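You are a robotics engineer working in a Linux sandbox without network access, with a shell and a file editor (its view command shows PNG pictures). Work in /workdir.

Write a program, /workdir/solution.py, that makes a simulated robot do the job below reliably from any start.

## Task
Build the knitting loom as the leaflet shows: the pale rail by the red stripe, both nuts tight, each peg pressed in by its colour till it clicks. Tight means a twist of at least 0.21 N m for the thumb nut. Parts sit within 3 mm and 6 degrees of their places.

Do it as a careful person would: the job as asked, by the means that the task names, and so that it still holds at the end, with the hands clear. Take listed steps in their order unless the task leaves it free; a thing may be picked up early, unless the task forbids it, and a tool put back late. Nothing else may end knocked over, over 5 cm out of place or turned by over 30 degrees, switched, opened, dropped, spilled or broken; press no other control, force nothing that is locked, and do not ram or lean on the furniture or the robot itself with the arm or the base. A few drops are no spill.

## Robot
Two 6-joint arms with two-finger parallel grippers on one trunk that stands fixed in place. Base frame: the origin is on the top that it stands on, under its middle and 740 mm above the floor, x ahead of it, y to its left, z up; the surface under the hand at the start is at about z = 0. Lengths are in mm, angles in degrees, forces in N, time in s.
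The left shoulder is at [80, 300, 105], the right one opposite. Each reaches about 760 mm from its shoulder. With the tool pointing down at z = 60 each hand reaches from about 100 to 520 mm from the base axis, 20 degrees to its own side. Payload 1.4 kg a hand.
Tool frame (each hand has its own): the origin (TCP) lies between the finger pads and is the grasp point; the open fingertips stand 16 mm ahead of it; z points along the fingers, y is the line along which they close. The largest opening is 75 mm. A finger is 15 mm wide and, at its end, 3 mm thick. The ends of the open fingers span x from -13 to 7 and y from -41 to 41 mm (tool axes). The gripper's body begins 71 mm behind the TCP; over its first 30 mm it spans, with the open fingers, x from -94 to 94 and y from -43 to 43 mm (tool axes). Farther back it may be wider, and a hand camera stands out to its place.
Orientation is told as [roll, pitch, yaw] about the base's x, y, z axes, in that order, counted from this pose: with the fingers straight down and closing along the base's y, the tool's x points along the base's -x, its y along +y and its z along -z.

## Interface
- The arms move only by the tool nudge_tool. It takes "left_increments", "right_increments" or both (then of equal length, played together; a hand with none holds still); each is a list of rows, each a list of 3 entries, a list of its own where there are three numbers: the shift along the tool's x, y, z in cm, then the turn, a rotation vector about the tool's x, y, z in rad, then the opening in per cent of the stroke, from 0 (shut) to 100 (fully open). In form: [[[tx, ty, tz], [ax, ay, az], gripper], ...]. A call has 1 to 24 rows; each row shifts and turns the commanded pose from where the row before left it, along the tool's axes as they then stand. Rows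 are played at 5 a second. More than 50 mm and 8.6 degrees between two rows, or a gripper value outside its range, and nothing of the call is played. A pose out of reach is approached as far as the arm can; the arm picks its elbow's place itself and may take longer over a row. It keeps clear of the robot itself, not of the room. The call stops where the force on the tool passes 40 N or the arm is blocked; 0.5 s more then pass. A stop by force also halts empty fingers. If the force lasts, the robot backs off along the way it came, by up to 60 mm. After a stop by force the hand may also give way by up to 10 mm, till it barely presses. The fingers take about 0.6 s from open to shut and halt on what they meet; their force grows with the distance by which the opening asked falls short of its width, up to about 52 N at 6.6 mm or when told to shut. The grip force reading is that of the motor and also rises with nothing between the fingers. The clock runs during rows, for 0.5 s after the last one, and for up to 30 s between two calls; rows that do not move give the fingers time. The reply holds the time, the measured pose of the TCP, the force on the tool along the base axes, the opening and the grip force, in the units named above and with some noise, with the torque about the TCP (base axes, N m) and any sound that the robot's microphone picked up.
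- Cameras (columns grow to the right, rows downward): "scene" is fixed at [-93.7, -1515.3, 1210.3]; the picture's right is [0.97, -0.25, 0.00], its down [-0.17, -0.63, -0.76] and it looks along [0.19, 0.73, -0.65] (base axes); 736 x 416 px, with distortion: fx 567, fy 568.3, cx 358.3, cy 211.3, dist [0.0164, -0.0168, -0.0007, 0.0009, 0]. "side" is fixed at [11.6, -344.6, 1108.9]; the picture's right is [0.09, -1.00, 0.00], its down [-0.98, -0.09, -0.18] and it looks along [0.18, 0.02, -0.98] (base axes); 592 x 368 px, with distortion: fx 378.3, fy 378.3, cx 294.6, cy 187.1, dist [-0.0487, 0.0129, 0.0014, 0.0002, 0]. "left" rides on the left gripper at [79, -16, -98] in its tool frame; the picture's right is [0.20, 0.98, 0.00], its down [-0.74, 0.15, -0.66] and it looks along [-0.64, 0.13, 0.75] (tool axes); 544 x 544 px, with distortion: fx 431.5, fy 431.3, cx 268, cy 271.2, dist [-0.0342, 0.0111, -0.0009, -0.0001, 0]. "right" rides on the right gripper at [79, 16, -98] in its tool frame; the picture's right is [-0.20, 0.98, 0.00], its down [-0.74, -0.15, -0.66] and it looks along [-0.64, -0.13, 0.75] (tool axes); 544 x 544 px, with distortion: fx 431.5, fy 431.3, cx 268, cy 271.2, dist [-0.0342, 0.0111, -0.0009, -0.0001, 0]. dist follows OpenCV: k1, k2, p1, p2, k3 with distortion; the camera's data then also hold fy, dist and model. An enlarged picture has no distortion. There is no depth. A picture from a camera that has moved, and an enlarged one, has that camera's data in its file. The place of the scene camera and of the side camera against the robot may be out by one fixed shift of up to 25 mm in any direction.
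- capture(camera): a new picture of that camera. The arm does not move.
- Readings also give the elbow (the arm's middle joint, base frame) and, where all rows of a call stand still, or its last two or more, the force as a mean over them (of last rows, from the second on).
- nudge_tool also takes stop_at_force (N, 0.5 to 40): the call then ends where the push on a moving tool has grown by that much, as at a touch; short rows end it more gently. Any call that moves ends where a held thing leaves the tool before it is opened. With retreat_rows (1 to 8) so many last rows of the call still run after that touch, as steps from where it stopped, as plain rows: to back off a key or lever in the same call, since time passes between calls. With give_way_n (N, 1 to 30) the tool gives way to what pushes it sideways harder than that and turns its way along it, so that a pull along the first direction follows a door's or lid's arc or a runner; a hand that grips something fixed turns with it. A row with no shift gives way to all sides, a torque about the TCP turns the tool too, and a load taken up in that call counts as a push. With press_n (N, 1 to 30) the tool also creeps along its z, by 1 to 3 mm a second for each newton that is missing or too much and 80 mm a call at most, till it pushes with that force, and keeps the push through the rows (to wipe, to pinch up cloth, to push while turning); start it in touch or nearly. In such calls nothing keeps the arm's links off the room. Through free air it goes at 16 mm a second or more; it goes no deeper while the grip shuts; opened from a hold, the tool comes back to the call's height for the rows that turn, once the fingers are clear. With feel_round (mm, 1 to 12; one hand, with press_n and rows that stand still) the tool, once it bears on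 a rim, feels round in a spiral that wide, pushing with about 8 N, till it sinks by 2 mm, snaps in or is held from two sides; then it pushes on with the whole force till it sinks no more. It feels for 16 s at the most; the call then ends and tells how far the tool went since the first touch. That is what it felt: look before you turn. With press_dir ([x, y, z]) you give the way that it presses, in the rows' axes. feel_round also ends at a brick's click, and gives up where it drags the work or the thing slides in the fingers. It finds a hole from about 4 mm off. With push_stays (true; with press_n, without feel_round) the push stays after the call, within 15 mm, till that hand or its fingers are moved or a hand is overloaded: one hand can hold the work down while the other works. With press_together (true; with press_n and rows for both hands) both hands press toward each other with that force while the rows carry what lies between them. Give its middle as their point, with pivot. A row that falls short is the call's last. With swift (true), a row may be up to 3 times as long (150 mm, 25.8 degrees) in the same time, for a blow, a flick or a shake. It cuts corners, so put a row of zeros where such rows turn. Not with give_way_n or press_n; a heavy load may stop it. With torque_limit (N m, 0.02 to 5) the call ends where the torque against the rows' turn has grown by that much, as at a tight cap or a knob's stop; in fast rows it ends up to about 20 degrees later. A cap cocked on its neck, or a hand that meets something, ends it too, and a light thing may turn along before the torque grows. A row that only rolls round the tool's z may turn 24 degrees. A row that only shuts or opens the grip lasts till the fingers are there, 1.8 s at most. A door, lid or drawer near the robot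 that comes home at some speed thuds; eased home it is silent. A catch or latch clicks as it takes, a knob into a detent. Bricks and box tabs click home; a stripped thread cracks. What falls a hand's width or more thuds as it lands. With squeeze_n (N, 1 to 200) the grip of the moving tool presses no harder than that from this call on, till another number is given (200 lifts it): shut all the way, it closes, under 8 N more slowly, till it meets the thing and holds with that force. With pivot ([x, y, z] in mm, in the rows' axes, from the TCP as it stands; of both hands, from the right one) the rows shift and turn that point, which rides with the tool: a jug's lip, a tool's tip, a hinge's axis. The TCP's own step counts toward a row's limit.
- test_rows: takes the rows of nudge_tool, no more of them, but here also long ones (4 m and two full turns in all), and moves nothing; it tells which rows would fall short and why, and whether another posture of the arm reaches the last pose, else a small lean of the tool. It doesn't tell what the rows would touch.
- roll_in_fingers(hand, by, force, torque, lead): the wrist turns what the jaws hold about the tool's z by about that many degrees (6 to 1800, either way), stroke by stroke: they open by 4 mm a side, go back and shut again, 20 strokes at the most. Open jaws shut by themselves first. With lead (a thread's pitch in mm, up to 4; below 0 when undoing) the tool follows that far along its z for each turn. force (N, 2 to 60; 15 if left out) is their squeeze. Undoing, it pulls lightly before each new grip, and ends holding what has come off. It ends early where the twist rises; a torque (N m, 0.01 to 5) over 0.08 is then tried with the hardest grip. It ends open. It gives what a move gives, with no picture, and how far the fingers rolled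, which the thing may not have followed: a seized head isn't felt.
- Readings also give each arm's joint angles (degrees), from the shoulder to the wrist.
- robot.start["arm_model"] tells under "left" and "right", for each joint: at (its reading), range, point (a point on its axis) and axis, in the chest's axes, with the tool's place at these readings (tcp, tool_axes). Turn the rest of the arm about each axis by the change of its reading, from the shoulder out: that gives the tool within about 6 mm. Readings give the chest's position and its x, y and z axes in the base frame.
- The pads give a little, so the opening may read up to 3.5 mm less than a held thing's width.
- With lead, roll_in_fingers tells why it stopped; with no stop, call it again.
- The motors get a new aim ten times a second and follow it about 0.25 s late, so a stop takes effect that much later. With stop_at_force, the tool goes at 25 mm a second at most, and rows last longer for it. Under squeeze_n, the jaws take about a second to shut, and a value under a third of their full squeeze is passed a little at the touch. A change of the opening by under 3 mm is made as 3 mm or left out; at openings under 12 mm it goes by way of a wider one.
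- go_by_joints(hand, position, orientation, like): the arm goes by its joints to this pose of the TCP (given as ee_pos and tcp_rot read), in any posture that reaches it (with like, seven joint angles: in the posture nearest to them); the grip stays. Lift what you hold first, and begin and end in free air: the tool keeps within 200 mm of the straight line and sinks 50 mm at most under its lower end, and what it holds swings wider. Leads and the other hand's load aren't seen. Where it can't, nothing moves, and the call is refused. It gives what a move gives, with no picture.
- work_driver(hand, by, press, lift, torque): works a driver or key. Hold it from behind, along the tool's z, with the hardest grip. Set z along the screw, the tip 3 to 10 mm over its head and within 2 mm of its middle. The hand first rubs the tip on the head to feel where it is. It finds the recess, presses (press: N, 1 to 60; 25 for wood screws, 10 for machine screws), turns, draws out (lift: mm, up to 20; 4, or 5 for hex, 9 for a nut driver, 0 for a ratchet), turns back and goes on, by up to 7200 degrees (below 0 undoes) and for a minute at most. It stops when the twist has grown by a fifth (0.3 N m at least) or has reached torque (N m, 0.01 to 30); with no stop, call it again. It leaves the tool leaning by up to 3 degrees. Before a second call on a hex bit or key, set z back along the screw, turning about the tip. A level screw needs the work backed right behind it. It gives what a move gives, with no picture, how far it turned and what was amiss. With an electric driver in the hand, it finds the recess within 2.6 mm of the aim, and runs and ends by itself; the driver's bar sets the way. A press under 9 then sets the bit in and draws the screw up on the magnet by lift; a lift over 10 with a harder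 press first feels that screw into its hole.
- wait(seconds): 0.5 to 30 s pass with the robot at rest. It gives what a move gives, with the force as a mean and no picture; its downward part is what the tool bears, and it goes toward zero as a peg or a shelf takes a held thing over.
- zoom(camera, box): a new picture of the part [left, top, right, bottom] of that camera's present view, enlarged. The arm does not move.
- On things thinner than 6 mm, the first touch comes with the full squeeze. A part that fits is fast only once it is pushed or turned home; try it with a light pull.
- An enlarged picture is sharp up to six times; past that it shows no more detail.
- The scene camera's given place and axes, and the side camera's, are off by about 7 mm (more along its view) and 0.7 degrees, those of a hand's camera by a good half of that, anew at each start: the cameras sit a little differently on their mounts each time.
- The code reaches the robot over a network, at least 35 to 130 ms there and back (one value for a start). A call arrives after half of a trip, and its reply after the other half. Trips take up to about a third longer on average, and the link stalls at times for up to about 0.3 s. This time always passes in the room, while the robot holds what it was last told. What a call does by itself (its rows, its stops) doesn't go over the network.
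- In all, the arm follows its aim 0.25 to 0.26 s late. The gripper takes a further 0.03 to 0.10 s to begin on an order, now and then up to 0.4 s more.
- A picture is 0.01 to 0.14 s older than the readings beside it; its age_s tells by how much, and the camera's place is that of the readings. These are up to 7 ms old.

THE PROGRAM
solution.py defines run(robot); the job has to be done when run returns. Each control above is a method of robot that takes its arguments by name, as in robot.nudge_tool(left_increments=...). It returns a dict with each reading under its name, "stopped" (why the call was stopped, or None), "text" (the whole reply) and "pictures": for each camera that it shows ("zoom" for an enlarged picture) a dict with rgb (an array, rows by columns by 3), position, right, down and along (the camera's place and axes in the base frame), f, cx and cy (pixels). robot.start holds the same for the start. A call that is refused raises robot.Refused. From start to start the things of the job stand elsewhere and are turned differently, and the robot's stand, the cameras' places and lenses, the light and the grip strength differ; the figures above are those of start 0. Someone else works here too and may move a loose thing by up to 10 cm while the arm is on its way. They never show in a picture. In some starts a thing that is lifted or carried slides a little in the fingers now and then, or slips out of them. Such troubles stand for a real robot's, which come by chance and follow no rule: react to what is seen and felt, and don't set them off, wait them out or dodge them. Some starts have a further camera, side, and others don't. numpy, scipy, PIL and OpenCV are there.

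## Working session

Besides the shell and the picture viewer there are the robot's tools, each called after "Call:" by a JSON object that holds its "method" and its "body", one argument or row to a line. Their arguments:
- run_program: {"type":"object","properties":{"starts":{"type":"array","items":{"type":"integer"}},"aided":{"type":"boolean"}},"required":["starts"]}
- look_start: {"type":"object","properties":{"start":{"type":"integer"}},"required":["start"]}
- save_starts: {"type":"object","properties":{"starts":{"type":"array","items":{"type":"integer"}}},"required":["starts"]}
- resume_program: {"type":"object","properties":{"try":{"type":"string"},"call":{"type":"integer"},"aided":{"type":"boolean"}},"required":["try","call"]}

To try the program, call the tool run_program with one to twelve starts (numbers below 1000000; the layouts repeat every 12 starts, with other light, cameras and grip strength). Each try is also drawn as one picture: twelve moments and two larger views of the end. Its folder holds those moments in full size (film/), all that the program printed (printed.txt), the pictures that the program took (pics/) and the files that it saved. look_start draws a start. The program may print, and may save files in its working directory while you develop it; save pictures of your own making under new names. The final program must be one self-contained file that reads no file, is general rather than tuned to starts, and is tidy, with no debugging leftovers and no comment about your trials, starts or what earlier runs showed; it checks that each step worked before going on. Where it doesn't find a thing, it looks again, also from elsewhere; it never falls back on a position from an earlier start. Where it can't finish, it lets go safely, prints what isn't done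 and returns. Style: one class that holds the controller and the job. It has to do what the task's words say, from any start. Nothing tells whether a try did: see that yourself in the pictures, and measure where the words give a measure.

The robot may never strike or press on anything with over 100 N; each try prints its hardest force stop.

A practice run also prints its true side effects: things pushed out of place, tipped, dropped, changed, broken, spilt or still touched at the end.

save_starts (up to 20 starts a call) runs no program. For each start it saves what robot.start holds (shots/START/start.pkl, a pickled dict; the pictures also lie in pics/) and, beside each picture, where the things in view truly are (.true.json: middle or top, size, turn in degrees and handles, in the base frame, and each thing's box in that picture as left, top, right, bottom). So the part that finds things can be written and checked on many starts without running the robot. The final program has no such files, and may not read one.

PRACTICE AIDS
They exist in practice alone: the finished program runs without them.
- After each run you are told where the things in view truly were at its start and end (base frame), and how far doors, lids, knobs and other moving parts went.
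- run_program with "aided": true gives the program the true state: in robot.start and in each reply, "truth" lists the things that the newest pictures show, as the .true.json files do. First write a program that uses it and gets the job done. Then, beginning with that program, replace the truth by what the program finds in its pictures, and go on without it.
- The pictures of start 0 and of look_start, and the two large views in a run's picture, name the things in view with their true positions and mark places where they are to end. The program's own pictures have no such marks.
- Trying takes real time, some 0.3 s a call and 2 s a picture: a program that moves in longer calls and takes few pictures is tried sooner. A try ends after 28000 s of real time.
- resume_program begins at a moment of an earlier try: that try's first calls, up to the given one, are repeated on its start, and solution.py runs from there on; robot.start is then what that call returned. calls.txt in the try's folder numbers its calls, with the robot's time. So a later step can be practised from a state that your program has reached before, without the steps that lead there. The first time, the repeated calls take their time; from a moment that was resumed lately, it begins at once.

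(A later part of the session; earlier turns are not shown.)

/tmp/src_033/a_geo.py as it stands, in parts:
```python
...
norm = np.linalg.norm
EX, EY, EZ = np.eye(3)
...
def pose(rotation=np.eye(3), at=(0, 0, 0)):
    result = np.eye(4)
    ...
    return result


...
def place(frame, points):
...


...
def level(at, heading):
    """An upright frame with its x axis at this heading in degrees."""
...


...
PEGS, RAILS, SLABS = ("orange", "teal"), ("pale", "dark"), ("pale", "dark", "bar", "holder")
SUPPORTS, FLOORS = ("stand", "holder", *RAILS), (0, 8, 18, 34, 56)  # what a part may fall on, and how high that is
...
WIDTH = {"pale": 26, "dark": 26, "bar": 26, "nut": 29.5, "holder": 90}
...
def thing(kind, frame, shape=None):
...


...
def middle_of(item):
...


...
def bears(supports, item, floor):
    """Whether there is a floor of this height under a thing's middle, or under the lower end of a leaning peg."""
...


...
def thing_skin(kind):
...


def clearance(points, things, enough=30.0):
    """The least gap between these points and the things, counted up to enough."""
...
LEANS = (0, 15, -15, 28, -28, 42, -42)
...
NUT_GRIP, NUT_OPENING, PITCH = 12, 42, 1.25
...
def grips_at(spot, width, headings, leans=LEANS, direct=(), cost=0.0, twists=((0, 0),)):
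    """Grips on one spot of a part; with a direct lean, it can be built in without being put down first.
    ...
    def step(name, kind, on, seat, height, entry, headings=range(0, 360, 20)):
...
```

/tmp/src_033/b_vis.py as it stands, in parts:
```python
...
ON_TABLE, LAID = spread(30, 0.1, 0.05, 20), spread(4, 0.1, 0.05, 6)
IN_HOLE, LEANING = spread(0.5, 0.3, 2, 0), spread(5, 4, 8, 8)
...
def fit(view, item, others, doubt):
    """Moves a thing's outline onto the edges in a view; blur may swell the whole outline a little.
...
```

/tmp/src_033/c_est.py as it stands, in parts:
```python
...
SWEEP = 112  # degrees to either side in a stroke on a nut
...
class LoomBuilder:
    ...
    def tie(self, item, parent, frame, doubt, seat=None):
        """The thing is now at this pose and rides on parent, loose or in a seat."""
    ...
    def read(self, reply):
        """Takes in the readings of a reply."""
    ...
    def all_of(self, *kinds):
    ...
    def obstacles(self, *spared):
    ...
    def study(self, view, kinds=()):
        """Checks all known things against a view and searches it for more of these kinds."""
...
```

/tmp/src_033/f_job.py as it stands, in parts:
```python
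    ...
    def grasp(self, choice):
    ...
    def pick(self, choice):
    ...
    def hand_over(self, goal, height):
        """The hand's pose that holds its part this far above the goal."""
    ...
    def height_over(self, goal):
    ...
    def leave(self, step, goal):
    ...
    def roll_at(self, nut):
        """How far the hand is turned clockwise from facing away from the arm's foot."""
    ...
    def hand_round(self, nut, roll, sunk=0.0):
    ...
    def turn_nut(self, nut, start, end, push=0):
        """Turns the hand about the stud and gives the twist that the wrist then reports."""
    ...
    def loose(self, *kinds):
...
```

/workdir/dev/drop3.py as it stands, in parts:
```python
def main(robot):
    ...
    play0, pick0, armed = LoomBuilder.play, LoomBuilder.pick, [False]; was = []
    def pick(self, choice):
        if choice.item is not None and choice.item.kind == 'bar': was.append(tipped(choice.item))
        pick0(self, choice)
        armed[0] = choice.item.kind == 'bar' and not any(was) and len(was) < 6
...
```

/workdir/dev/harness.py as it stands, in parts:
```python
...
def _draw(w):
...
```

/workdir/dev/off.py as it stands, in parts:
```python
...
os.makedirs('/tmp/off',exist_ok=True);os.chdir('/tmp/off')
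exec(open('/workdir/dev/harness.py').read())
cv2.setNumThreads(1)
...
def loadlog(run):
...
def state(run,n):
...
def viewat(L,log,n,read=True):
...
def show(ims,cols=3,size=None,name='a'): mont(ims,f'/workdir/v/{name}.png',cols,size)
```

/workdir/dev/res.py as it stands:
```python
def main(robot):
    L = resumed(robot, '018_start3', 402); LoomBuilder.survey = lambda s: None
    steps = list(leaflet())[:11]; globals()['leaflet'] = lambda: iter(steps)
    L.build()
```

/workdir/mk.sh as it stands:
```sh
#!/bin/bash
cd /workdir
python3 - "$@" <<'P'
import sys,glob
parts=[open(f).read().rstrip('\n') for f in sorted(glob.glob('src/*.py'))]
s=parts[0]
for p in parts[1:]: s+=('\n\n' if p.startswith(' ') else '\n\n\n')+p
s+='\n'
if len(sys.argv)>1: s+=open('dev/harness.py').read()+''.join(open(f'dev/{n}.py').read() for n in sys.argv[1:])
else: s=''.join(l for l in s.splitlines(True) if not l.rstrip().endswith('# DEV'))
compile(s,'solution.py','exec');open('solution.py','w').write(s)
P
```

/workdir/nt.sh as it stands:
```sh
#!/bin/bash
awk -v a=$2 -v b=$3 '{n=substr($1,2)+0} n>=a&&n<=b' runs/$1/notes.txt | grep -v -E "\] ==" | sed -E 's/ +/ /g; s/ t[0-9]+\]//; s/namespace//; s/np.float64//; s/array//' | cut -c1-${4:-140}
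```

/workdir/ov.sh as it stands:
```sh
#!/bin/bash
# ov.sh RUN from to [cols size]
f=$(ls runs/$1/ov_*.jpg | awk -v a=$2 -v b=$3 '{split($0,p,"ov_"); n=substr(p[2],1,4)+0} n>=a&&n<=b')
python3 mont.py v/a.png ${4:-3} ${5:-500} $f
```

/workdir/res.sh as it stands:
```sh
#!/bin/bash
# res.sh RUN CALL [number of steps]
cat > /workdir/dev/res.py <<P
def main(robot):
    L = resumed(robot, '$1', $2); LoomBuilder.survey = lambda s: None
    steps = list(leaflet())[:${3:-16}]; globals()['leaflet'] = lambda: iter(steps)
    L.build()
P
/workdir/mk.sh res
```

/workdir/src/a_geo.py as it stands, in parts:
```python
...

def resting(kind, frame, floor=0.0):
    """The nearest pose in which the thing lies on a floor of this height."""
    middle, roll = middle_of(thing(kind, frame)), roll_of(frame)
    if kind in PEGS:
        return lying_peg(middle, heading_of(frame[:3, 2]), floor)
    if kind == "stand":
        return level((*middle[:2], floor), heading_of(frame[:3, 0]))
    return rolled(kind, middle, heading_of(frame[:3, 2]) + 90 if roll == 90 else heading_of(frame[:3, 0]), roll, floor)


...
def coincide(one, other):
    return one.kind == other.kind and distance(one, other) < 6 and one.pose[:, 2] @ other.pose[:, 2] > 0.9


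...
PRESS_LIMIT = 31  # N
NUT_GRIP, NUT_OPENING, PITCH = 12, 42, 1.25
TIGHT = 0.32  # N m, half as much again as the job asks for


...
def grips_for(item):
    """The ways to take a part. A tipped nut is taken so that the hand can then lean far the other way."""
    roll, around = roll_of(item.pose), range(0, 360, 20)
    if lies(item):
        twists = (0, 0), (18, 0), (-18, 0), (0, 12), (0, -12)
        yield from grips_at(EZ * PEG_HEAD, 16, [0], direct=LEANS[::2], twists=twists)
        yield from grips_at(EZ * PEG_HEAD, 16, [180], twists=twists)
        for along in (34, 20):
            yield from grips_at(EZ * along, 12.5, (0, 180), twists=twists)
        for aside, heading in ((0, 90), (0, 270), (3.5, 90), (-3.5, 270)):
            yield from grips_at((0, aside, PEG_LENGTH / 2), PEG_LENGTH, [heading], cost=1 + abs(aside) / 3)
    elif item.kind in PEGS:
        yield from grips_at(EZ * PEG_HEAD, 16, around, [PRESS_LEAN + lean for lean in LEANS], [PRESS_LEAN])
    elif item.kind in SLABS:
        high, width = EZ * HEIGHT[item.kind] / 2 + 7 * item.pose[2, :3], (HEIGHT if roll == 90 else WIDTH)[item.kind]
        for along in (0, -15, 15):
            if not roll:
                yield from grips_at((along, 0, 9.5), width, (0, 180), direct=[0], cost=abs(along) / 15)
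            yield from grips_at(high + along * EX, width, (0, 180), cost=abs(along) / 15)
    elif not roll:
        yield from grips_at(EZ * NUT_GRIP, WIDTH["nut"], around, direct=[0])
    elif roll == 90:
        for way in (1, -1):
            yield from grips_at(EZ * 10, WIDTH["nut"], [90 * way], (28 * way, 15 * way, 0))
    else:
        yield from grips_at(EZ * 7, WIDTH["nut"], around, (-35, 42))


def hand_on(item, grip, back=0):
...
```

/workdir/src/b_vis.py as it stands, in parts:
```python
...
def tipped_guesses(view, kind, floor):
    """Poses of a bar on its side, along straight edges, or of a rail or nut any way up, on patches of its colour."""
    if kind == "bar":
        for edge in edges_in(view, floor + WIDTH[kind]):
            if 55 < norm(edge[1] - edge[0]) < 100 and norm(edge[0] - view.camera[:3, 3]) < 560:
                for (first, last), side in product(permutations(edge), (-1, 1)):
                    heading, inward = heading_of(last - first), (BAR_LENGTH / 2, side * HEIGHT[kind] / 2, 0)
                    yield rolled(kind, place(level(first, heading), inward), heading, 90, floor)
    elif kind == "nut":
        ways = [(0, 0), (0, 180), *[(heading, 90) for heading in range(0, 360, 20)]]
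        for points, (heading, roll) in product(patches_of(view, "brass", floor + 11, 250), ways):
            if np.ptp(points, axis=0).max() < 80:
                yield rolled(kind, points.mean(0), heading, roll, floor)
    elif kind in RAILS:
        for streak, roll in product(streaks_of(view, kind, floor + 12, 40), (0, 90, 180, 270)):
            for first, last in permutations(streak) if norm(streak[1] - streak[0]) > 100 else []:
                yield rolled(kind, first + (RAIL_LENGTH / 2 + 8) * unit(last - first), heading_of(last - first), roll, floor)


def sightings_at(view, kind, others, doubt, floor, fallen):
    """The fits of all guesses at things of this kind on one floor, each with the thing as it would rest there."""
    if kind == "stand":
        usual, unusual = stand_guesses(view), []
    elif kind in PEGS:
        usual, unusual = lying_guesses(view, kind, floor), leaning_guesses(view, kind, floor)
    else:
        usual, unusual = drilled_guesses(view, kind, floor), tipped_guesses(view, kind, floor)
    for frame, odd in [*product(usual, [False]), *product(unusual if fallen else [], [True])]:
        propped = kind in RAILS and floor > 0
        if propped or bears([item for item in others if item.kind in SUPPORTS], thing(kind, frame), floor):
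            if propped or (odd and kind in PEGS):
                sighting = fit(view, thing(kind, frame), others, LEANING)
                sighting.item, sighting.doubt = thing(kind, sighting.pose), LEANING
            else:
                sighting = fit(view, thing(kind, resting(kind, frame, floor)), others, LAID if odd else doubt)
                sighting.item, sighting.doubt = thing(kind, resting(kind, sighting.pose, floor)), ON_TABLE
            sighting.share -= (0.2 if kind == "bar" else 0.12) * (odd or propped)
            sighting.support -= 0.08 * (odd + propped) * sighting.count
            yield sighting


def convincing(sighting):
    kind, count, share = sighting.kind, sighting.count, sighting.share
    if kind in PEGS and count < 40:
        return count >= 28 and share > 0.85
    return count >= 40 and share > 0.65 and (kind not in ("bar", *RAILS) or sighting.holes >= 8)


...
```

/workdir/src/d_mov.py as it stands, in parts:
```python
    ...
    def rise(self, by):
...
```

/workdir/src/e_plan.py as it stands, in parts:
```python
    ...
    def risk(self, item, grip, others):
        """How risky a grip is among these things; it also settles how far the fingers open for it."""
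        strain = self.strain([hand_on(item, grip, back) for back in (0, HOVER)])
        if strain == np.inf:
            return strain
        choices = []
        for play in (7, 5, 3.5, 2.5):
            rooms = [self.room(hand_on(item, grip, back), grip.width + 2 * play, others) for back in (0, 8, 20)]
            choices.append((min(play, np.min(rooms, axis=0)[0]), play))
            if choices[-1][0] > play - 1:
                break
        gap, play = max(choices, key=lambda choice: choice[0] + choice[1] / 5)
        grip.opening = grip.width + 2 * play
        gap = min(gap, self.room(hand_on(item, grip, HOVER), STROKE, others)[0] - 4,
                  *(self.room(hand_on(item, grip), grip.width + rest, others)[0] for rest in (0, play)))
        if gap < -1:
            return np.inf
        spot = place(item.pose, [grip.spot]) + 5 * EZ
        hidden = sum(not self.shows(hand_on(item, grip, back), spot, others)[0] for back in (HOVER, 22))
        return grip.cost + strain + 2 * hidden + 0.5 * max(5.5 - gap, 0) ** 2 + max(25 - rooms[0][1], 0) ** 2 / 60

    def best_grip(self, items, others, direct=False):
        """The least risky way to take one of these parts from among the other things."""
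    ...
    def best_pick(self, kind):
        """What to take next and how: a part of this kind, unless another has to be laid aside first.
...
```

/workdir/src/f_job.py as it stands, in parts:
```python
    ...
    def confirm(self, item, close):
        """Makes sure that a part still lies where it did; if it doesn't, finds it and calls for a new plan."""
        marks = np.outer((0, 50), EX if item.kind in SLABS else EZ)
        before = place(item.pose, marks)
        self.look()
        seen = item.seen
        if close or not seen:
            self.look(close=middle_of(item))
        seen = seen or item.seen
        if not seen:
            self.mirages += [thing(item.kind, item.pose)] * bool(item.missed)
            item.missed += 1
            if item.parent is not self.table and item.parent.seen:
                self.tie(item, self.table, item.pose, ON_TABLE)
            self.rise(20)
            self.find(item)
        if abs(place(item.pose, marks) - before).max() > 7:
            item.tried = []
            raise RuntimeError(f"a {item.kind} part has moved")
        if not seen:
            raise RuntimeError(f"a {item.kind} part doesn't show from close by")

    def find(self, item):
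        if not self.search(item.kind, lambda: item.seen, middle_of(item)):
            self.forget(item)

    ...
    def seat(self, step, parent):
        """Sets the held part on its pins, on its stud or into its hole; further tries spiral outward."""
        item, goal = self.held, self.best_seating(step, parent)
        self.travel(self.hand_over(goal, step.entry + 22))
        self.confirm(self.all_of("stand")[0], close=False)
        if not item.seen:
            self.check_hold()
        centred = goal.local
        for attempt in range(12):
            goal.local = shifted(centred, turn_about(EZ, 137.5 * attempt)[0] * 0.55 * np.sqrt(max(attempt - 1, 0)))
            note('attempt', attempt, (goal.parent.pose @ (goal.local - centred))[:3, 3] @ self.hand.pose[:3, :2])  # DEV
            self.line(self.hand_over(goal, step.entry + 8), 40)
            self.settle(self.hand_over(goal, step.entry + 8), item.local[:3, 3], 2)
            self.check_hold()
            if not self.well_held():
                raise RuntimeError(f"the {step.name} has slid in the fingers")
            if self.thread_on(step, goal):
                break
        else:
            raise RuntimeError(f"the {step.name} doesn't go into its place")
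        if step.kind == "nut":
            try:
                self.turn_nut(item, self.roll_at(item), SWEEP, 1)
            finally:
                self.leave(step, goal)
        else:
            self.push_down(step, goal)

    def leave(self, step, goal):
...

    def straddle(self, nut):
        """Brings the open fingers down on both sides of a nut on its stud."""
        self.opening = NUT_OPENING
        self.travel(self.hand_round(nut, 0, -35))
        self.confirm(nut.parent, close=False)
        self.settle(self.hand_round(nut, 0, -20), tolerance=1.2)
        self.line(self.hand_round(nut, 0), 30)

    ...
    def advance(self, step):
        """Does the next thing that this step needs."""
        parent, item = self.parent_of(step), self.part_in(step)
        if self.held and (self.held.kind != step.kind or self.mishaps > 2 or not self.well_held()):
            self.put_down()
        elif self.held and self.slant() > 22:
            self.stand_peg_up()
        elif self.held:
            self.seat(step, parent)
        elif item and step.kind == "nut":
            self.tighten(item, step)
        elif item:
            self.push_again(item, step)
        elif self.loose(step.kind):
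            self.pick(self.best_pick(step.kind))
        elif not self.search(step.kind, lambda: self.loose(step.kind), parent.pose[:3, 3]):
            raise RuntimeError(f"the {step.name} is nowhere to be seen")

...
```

View /workdir/v/a.png

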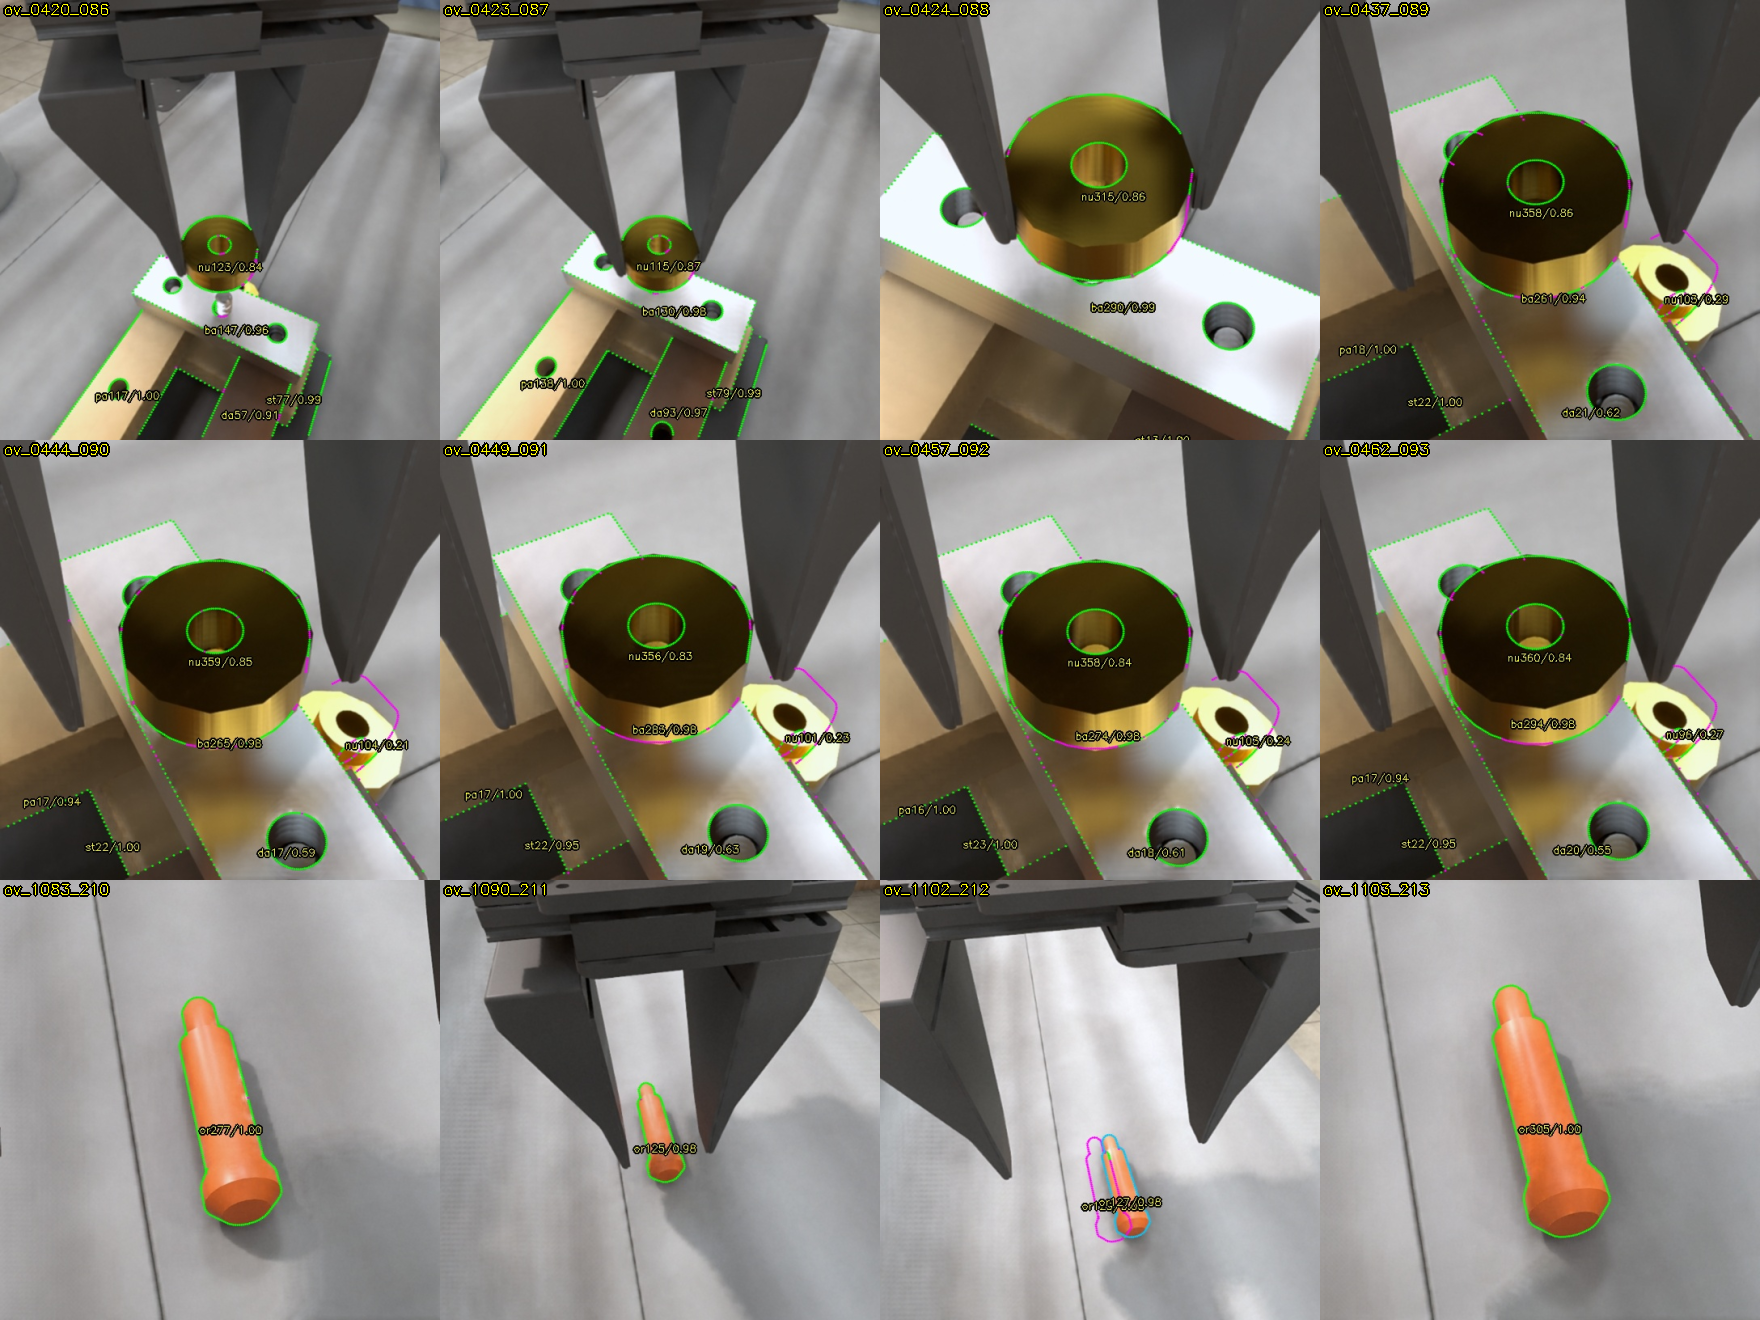

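```bash
cd /workdir && cat > dev/st4.py <<'E'
import re,glob,sys
for d in sorted(g for r in sys.argv[1:] for g in glob.glob(f'/workdir/runs/{r}_start*')):
    L=open(d+'/notes.txt').read().split('\n');last=''
    ok='built' in open(d+'/printed.txt').read()
    for i,l in enumerate(L):
        if '] pick' in l: last=re.sub(r' +',' ',l.split('pick ')[1].split(']')[0]);ph='pick'
        for w in ('held','put down','swivelled','attempt',' in ','left '):
            if '] '+w.strip()+' ' in l: ph=w
        if 'TROUBLE' in l and 'left the tool' in l:
            nx=[re.sub(r' +',' ',m.split('pick ')[1])[:36] for m in L[i:] if '] pick '+last.split()[0] in m][:1]
            print(d[-12:],ok,ph,'|',last,'->',nx)
E
python3 dev/st4.py 022 023 024 025 026 027 028 031 033; ls -d runs/02[2-8]_* runs/03[13]_* | wc -l
```

```text
023_start128 False pick | nut [183.12 69.77 7.51 -> ['nut [181.65 71.59 7.5 ] namespace(sp']
023_start130 False put down | nut [239.85 230.28 7.51 -> ['nut [192.16 125.59 7.5 ] namespace(s']
025_start138 False pick | pale [ 388.01 -173.2 11.  -> ['pale [ 383.36 -170.89 10.99] 0.49 na']
025_start140 True held | bar [246.71 16.75 7.03 -> ['bar [248.96 27.47 7. ] 0.58 namespac']
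027_start144 False held | orange [ 217.13 -511.32 33.9  -> ['orange [ 217.58 -469.31 33.99] 0.1 n']
027_start154 True held | dark [ 467.93 -202.34 10.94 -> ['dark [ 457.14 -194.85 10.99] 0.52 na']
027_start155 True held | dark [ 465.97 -133.29 10.98 -> ['dark [ 384.98 -131.25 11. ] 0.34 nam']
031_start172 True pick | dark [ 454. -232.08 10.97 -> ['dark [ 458.12 -230.52 11. ] 0.47 nam']
031_start176 False pick | bar [342.92 12.87 7.04 -> ['bar [238.57 -99.03 63. ] 4.33 namesp']
031_start177 True pick | bar [231.19 -15.07 7.05 -> ['bar [232.75 -11. 7. ] 0.63 namespace']
033_start186 True held | orange [ 388.75 -382.23 7.06 -> ['orange [ 344.11 -306.23 6.85] 1.0 na']
033_start195 True swivelled | teal [ 383.59 -573.09 6.84 -> ['teal [ 348.01 -330.64 24.95] 0.0 nam']
033_start196 True pick | pale [ 399.95 -244.71 11.05 -> ['pale [ 412.03 -243.72 11. ] 0.63 nam']
033_start197 True pick | pale [ 374.23 -235.16 11.01 -> ['pale [ 378.37 -232.47 10.99] 0.53 na']
66
```

```bash
cd /workdir && cat > /tmp/p12.py <<'E'
import sys; sys.path.insert(0,'/workdir/dev'); from ed import sub
sub('a_geo',
'one.pose[:, 2] @ other.pose[:, 2] > 0.9\n','one.pose[:, 2] @ other.pose[:, 2] > 0.97\n',
'NUT_GRIP, NUT_OPENING, PITCH = 12, 42, 1.25\n','NUT_GRIP, NUT_OPENING, PITCH = 12, 42, 1.25\nTHREAD_START = 7.3  # how far above its bar a nut rests on the thread\n',
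'''        yield from grips_at(EZ * 7, WIDTH["nut"], around, (-35, 42))
''','''        yield from grips_at(EZ * 7, WIDTH["nut"], around, (-35, 42))
        yield from grips_at(EZ * 5, WIDTH["nut"], around, LEANS[:5], cost=5)
''',
'''def resting(kind, frame''','''def askew(frame):
    return 0.15 < abs(frame[2, 2]) < 0.98


def resting(kind, frame''')
sub('b_vis',
'''        ways = [(0, 0), (0, 180), *[(heading, 90) for heading in range(0, 360, 20)]]''',
'''        ways = [(0, 0), (0, 180), *product(range(0, 360, 20), [90]), *product(range(0, 360, 45), (25, 155))]''',
('''    for frame, odd in [*product(usual''','''def convincing'''),
'''    supports = [item for item in others if item.kind in SUPPORTS]
    for frame, odd in [*product(usual, [False]), *product(unusual if fallen else [], [True])]:
        borne = bears(supports, thing(kind, frame), floor)
        if kind in ("bar", "nut"):
            propped = (askew(frame) or not borne) and floor < 20 and clearance(place(frame, thing_skin(kind)), supports) < 5
        else:
            propped = kind in RAILS and floor > 0
        if propped or (borne and odd and kind in PEGS):
            sighting = fit(view, thing(kind, frame), others, LEANING)
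            sighting.item, sighting.doubt = thing(kind, sighting.pose), LEANING
        elif borne and not askew(frame):
            sighting = fit(view, thing(kind, resting(kind, frame, floor)), others, LAID if odd else doubt)
            sighting.item, sighting.doubt = thing(kind, resting(kind, sighting.pose, floor)), ON_TABLE
        else:
            continue
        sighting.share -= (0.2 if kind == "bar" else 0.12) * (odd or propped)
        sighting.support -= 0.08 * (int(odd) + propped) * sighting.count
        yield sighting


''')
sub('e_plan','''        if gap < -1:
''','''        if gap < -np.clip(self.mishaps - 1, 1, 4):
''')
sub('f_job',
('''        if not seen:
            self.mirages''','''        if abs(place(item.pose, marks)'''),
'''        if not seen:
            if item.parent is not self.table and item.parent.seen:
                self.tie(item, self.table, item.pose, ON_TABLE)
            self.distrust(item)
''',
'''    def find(self, item):''','''    def distrust(self, item):
        """Stops relying on where a part was thought to be, and looks for it."""
        if item.missed:
            self.mirages.append(thing(item.kind, item.pose))
        item.missed += 1
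        self.rise(20)
        self.find(item)

    def find(self, item):''',
'''    def pick(self, choice):
        self.grasp(choice)
''','''    def pick(self, kind):
        choice, parts = self.best_pick(kind), self.loose(kind)
        if choice.item is None:
            self.distrust(parts[self.mishaps % len(parts)])
        self.grasp(choice)
''',
'self.pick(self.best_pick(step.kind))','self.pick(step.kind)',
('''            try:
                self.turn_nut(item''','''        else:
            self.push_down'''),'''            self.start_nut(step, goal)
''',
'''    def straddle(self, nut):''','''    def start_nut(self, step, goal):
        """Gives the held nut its first turn under a light push, and lets go if it has sunk onto the thread."""
        nut = self.held
        push = (self.hand_round(nut, 0) - self.hand_over(goal, THREAD_START - 1))[2, 3]
        with suppress(RuntimeError):
            self.turn_nut(nut, self.roll_at(nut), SWEEP, push)
        if self.height_over(goal) > THREAD_START + 2:
            raise RuntimeError(f"the {step.name} hasn't caught its thread")
        self.leave(step, goal)

    def straddle(self, nut):''')
for f in ('drop2','drop3'):
    s=open(f'/workdir/dev/{f}.py').read()
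    s=s.replace('def pick(self, choice):\n','def pick(self, kind):\n        choice = self.best_pick(kind); self.best_pick = lambda k: choice\n').replace('pick0(self, choice)','_go(self, pick0, kind)')
    s+='''def _go(self, pick0, kind):
    try: pick0(self, kind)
    finally: del self.best_pick
'''
    open(f'/workdir/dev/{f}.py','w').write(s)
E
python3 /tmp/p12.py; cat > /tmp/q.py <<'E'
exec(open('/workdir/dev/off.py').read())
run='033_start190';log=loadlog(run);L=state(run,528);ims=[]
n=L.all_of('nut')[1]
for c in [i+1 for i in range(350,528) if log[i][0]=='capture'][:14]+[437]:
    w=viewat(L,log,c);L.mirages=[];n.missed=1;L.tie(n,L.table,level((0,300,0),0),LAID);keep=L.things
    L.things=[t for t in keep if t.kind!='nut' or t is n or c>430];t0=time.time();L.study(w);L.things=keep
    print(c,n.seen,middle_of(n).round(),n.pose[:3,2],round(time.time()-t0,1),[f'{f.count}:{f.share:.2f}' for k,f,_,nt in w.fits if nt])
    if n.seen and norm(middle_of(n)[:2]-(258,15))<30: ims.append(_draw(w));b=L.best_grip([n],L.obstacles());print('   ',b.risk,b.grip)
show(ims,3,500)
E
python3 /tmp/q.py | cut -c1-200
```

```text
365 None [  0. 300.   8.] [0. 0. 1.] 1.1 ['113:1.00']
374 None [  0. 300.   8.] [0. 0. 1.] 1.0 ['126:1.00']
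380 None [  0. 300.   8.] [0. 0. 1.] 1.7 []
394 None [  0. 300.   8.] [0. 0. 1.] 1.1 ['122:1.00']
407 None [  0. 300.   8.] [0. 0. 1.] 2.6 ['120:0.91']
412 None [  0. 300.   8.] [0. 0. 1.] 2.0 ['132:0.91']
418 None [  0. 300.   8.] [0. 0. 1.] 2.1 ['47:0.86']
420 None [  0. 300.   8.] [0. 0. 1.] 4.1 []
423 None [  0. 300.   8.] [0. 0. 1.] 5.0 []
528 None [  0. 300.   8.] [0. 0. 1.] 7.2 []
437 None [  0. 300.   8.] [0. 0. 1.] 6.8 []Traceback (most recent call last):
  File "/tmp/q.py", line 9, in <module>
    show(ims,3,500)
    ~~~~^^^^^^^^^^^
  File "<string>", line 27, in show
  File "/workdir/mont.py", line 11, in mont
    h=max(i.shape[0] for i in ims); w=max(i.shape[1] for i in ims)
ValueError: max() iterable argument is empty
```

```bash
cd /workdir && ./res.sh 033_start190 528 6; sed -n 527,531p runs/033_start190/calls.txt | cut -c1-100
```

```text
527 776.0 s nudge_tool
528 776.1 s capture
529 780.0 s test_rows
530 780.2 s test_rows
531 782.5 s nudge_tool
```

Call:
{"method": "resume_program", "body": {
  "try": "033_start190",
  "call": 528
}}

```text
start 190: the program ran to its end; ended at 1157 s after 284 calls; force stops 0; side effects: none; picture: runs/034_start190/film.png
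truly, at the start (base frame, mm): knitting loom stand middle [280.0, -150.0, 41.0], turned -90.0 degrees; pale rail middle [403.0, -155.0, 11.0], turned -88.0 degrees; dark rail middle [478.0, -195.0, 11.0], turned 84.0 degrees; clamp bar middle [119.0, -127.0, 7.0], turned 99.0 degrees; clamp bar middle [352.0, 89.0, 7.0], turned -68.0 degrees; orange loom peg middle [171.0, -350.0, 7.0], turned 85.0 degrees; teal loom peg middle [323.0, -396.0, 7.0], turned 93.0 degrees; orange loom peg middle [243.0, -408.0, 34.0], turned 90.0 degrees; teal loom peg middle [364.0, -526.0, 7.0], turned 53.0 degrees; orange loom peg middle [187.0, -521.0, 7.0], turned -148.0 degrees; teal loom peg middle [243.0, -450.0, 34.0], turned 90.0 degrees; orange loom peg middle [393.0, -345.0, 7.0], turned 67.0 degrees; teal loom peg middle [352.0, -604.0, 7.0], turned -114.0 degrees; orange loom peg middle [430.0, -437.0, 7.0], turned 153.0 degrees; teal loom peg middle [243.0, -492.0, 34.0], turned 90.0 degrees; thumb nut middle [163.0, 180.0, 8.0], turned 153.0 degrees
truly, at the end (base frame, mm): knitting loom stand middle [280.0, -150.0, 41.0], turned -90.0 degrees; pale rail middle [252.0, -151.0, 45.0], turned -90.0 degrees; dark rail middle [308.0, -150.0, 45.0], turned 90.0 degrees; clamp bar middle [279.0, -20.0, 63.0], turned 90.0 degrees; clamp bar middle [279.0, -280.0, 63.0], turned -90.0 degrees; orange loom peg middle [171.0, -350.0, 7.0], turned 85.0 degrees; teal loom peg middle [323.0, -396.0, 7.0], turned 93.0 degrees; orange loom peg middle [243.0, -408.0, 34.0], turned 90.0 degrees; teal loom peg middle [364.0, -526.0, 7.0], turned 53.0 degrees; orange loom peg middle [187.0, -521.0, 7.0], turned -148.0 degrees; teal loom peg middle [243.0, -450.0, 34.0], turned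 90.0 degrees; orange loom peg middle [393.0, -345.0, 7.0], turned 67.0 degrees; teal loom peg middle [352.0, -604.0, 7.0], turned -114.0 degrees; orange loom peg middle [430.0, -437.0, 7.0], turned 153.0 degrees; teal loom peg middle [243.0, -492.0, 34.0], turned 90.0 degrees; thumb nut middle [280.0, -280.0, 77.0], turned 176.0 degrees
The loom is built.
```

```bash
cd /workdir && ./nt.sh 034_start190 528 760 170 | grep -v -E "surprise|at grip|place risk|STEP" | head -40; ./ov.sh 034_start190 528 575 4 440
```

```text
[539 TROUBLE the fingers can't get at a part
[552 pick nut [257.67 14.98 24.33] 9.06 (spot=([0., 0., 5.]), width=29.5, opening=43.5, heading=80, lean=0, skew=0, cant=0, direct=False, cost=5.0)
[557 TROUBLE a nut part has moved
[573 pick nut [263.43 14.16 12.73] 19.45 (spot=([0., 0., 5.]), width=29.5, opening=36.5, heading=120, lean=-15, skew=0, cant=0, direct=False, cost=5.5)
[589 held 29.4 [ 0.05 -0.61 10.94] [0.02 0.12 0.99]
[594 put down [286.19 50.89 25.32]
[610 pick nut [300.93 41.24 7.51] 4.8 (spot=([0., 0., 7.]), width=29.5, opening=43.5, heading=160, lean=-35, skew=0, cant=0, direct=False, cost=0.0)
[625 held 29.0 [ 0.53 -0.05 11.38] [-0.58 -0. 0.81]
[638 put down [235.94 74.57 23.13]
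[655 pick nut [244.04 77.22 14.77] 5.07 (spot=([ 0., 0., 10.]), width=29.5, opening=43.5, heading=-90, lean=0, skew=0, cant=0, direct=False, cost=0.9333333333333333)
[671 held 28.1 [ 0.38 -0.26 9.98] [-1. -0.01 -0.02]
[679 put down [239.82 74.02 20.64]
[698 pick nut [245.33 77.56 7.5 ] 0.03 (spot=([ 0., 0., 12.]), width=29.5, opening=43.5, heading=40, lean=0, skew=0, cant=0, direct=True, cost=0.0)
[713 held 28.4 [ 1.47 -0.3 12.44] [-0. 0. -1.]
[716 attempt 0 [0. 0.]
[724 in nut [-0.94 -0.05 10.59 0.25 0.07] 1.1
[725 in nut [-0.65 -0.25 8.19 0.25 0.06] 0.8
[729 nut True [129.99 -0.22 77.36] [ 2.03 -0.87 0.81 -0.45 -0.71 -0.57]
[735 nut True [129.99 -0.25 76.66] [ 2.06 -0.01 1.04 0.27 0.04 -1.15]
[741 nut True [129.98 -0.23 75.85] [ 2.11 -0.45 1.04 -0.07 -0.43 -1.08]
[747 nut True [129.97 -0.25 75.07] [ 0.91 0.96 0.3 0.22 -0.33 -1. ]
[752 nut True [129.88 -0.24 74.27] [ 0.93 -0.37 0.65 -0.05 -0.35 -1.26]
[757 nut True [129.88 -0.2 73.48] [-0.08 0.03 1.05 0.11 -0.21 -0.93]
```

View /workdir/v/a.png

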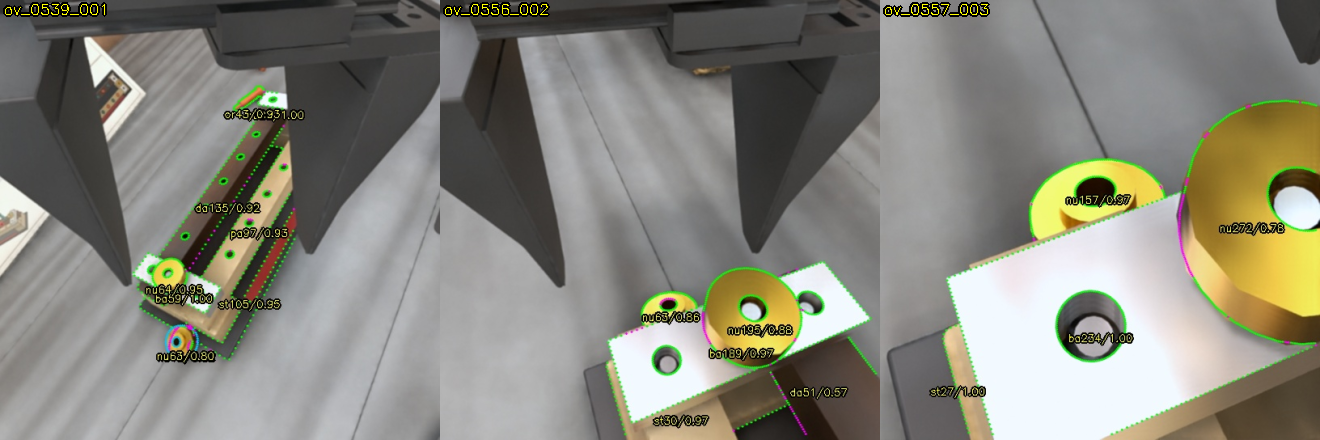

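```bash
cd /workdir && python3 - <<'E'
import sys; sys.path.insert(0,'/workdir/dev'); from ed import sub
sub('f_job','tries=24','tries=36')
E
cat > dev/st5.py <<'E'
import re,glob,sys,numpy as np
out=[]
for d in sorted(g for r in sys.argv[1:] for g in glob.glob(f'/workdir/runs/{r}_start*')):
    T=open(d+'/notes.txt').read()
    for part in T.split('STEP')[5:7]:
        m=re.findall(r'twists (\S+) \[(.*?)\]',part,re.S)
        if m: v=np.array(m[-1][1].split(),float);out.append((float(m[-1][0]),v.max(),v[-1]))
    if 'crack' in T or 'pop' in T: print(d,'crack/pop')
    if T.count('snap')!=10: print(d,'snaps',T.count('snap'))
print(len(out),'idle,max,last',np.percentile(out,[0,50,100],axis=0).T.round(2).tolist())
E
python3 dev/st5.py 031 033; python3 dev/t21.py 031_start170 | tail -2; cp -r src /tmp/src_035; ./mk.sh full
```

```text
/workdir/runs/031_start176 snaps 0
/workdir/runs/033_start190 snaps 0
45 idle,max,last [[0.06, 0.07, 0.1], [0.31, 0.38, 0.48], [0.26, 0.36, 0.48]]
The loom is built.
031_start170 654 74
```

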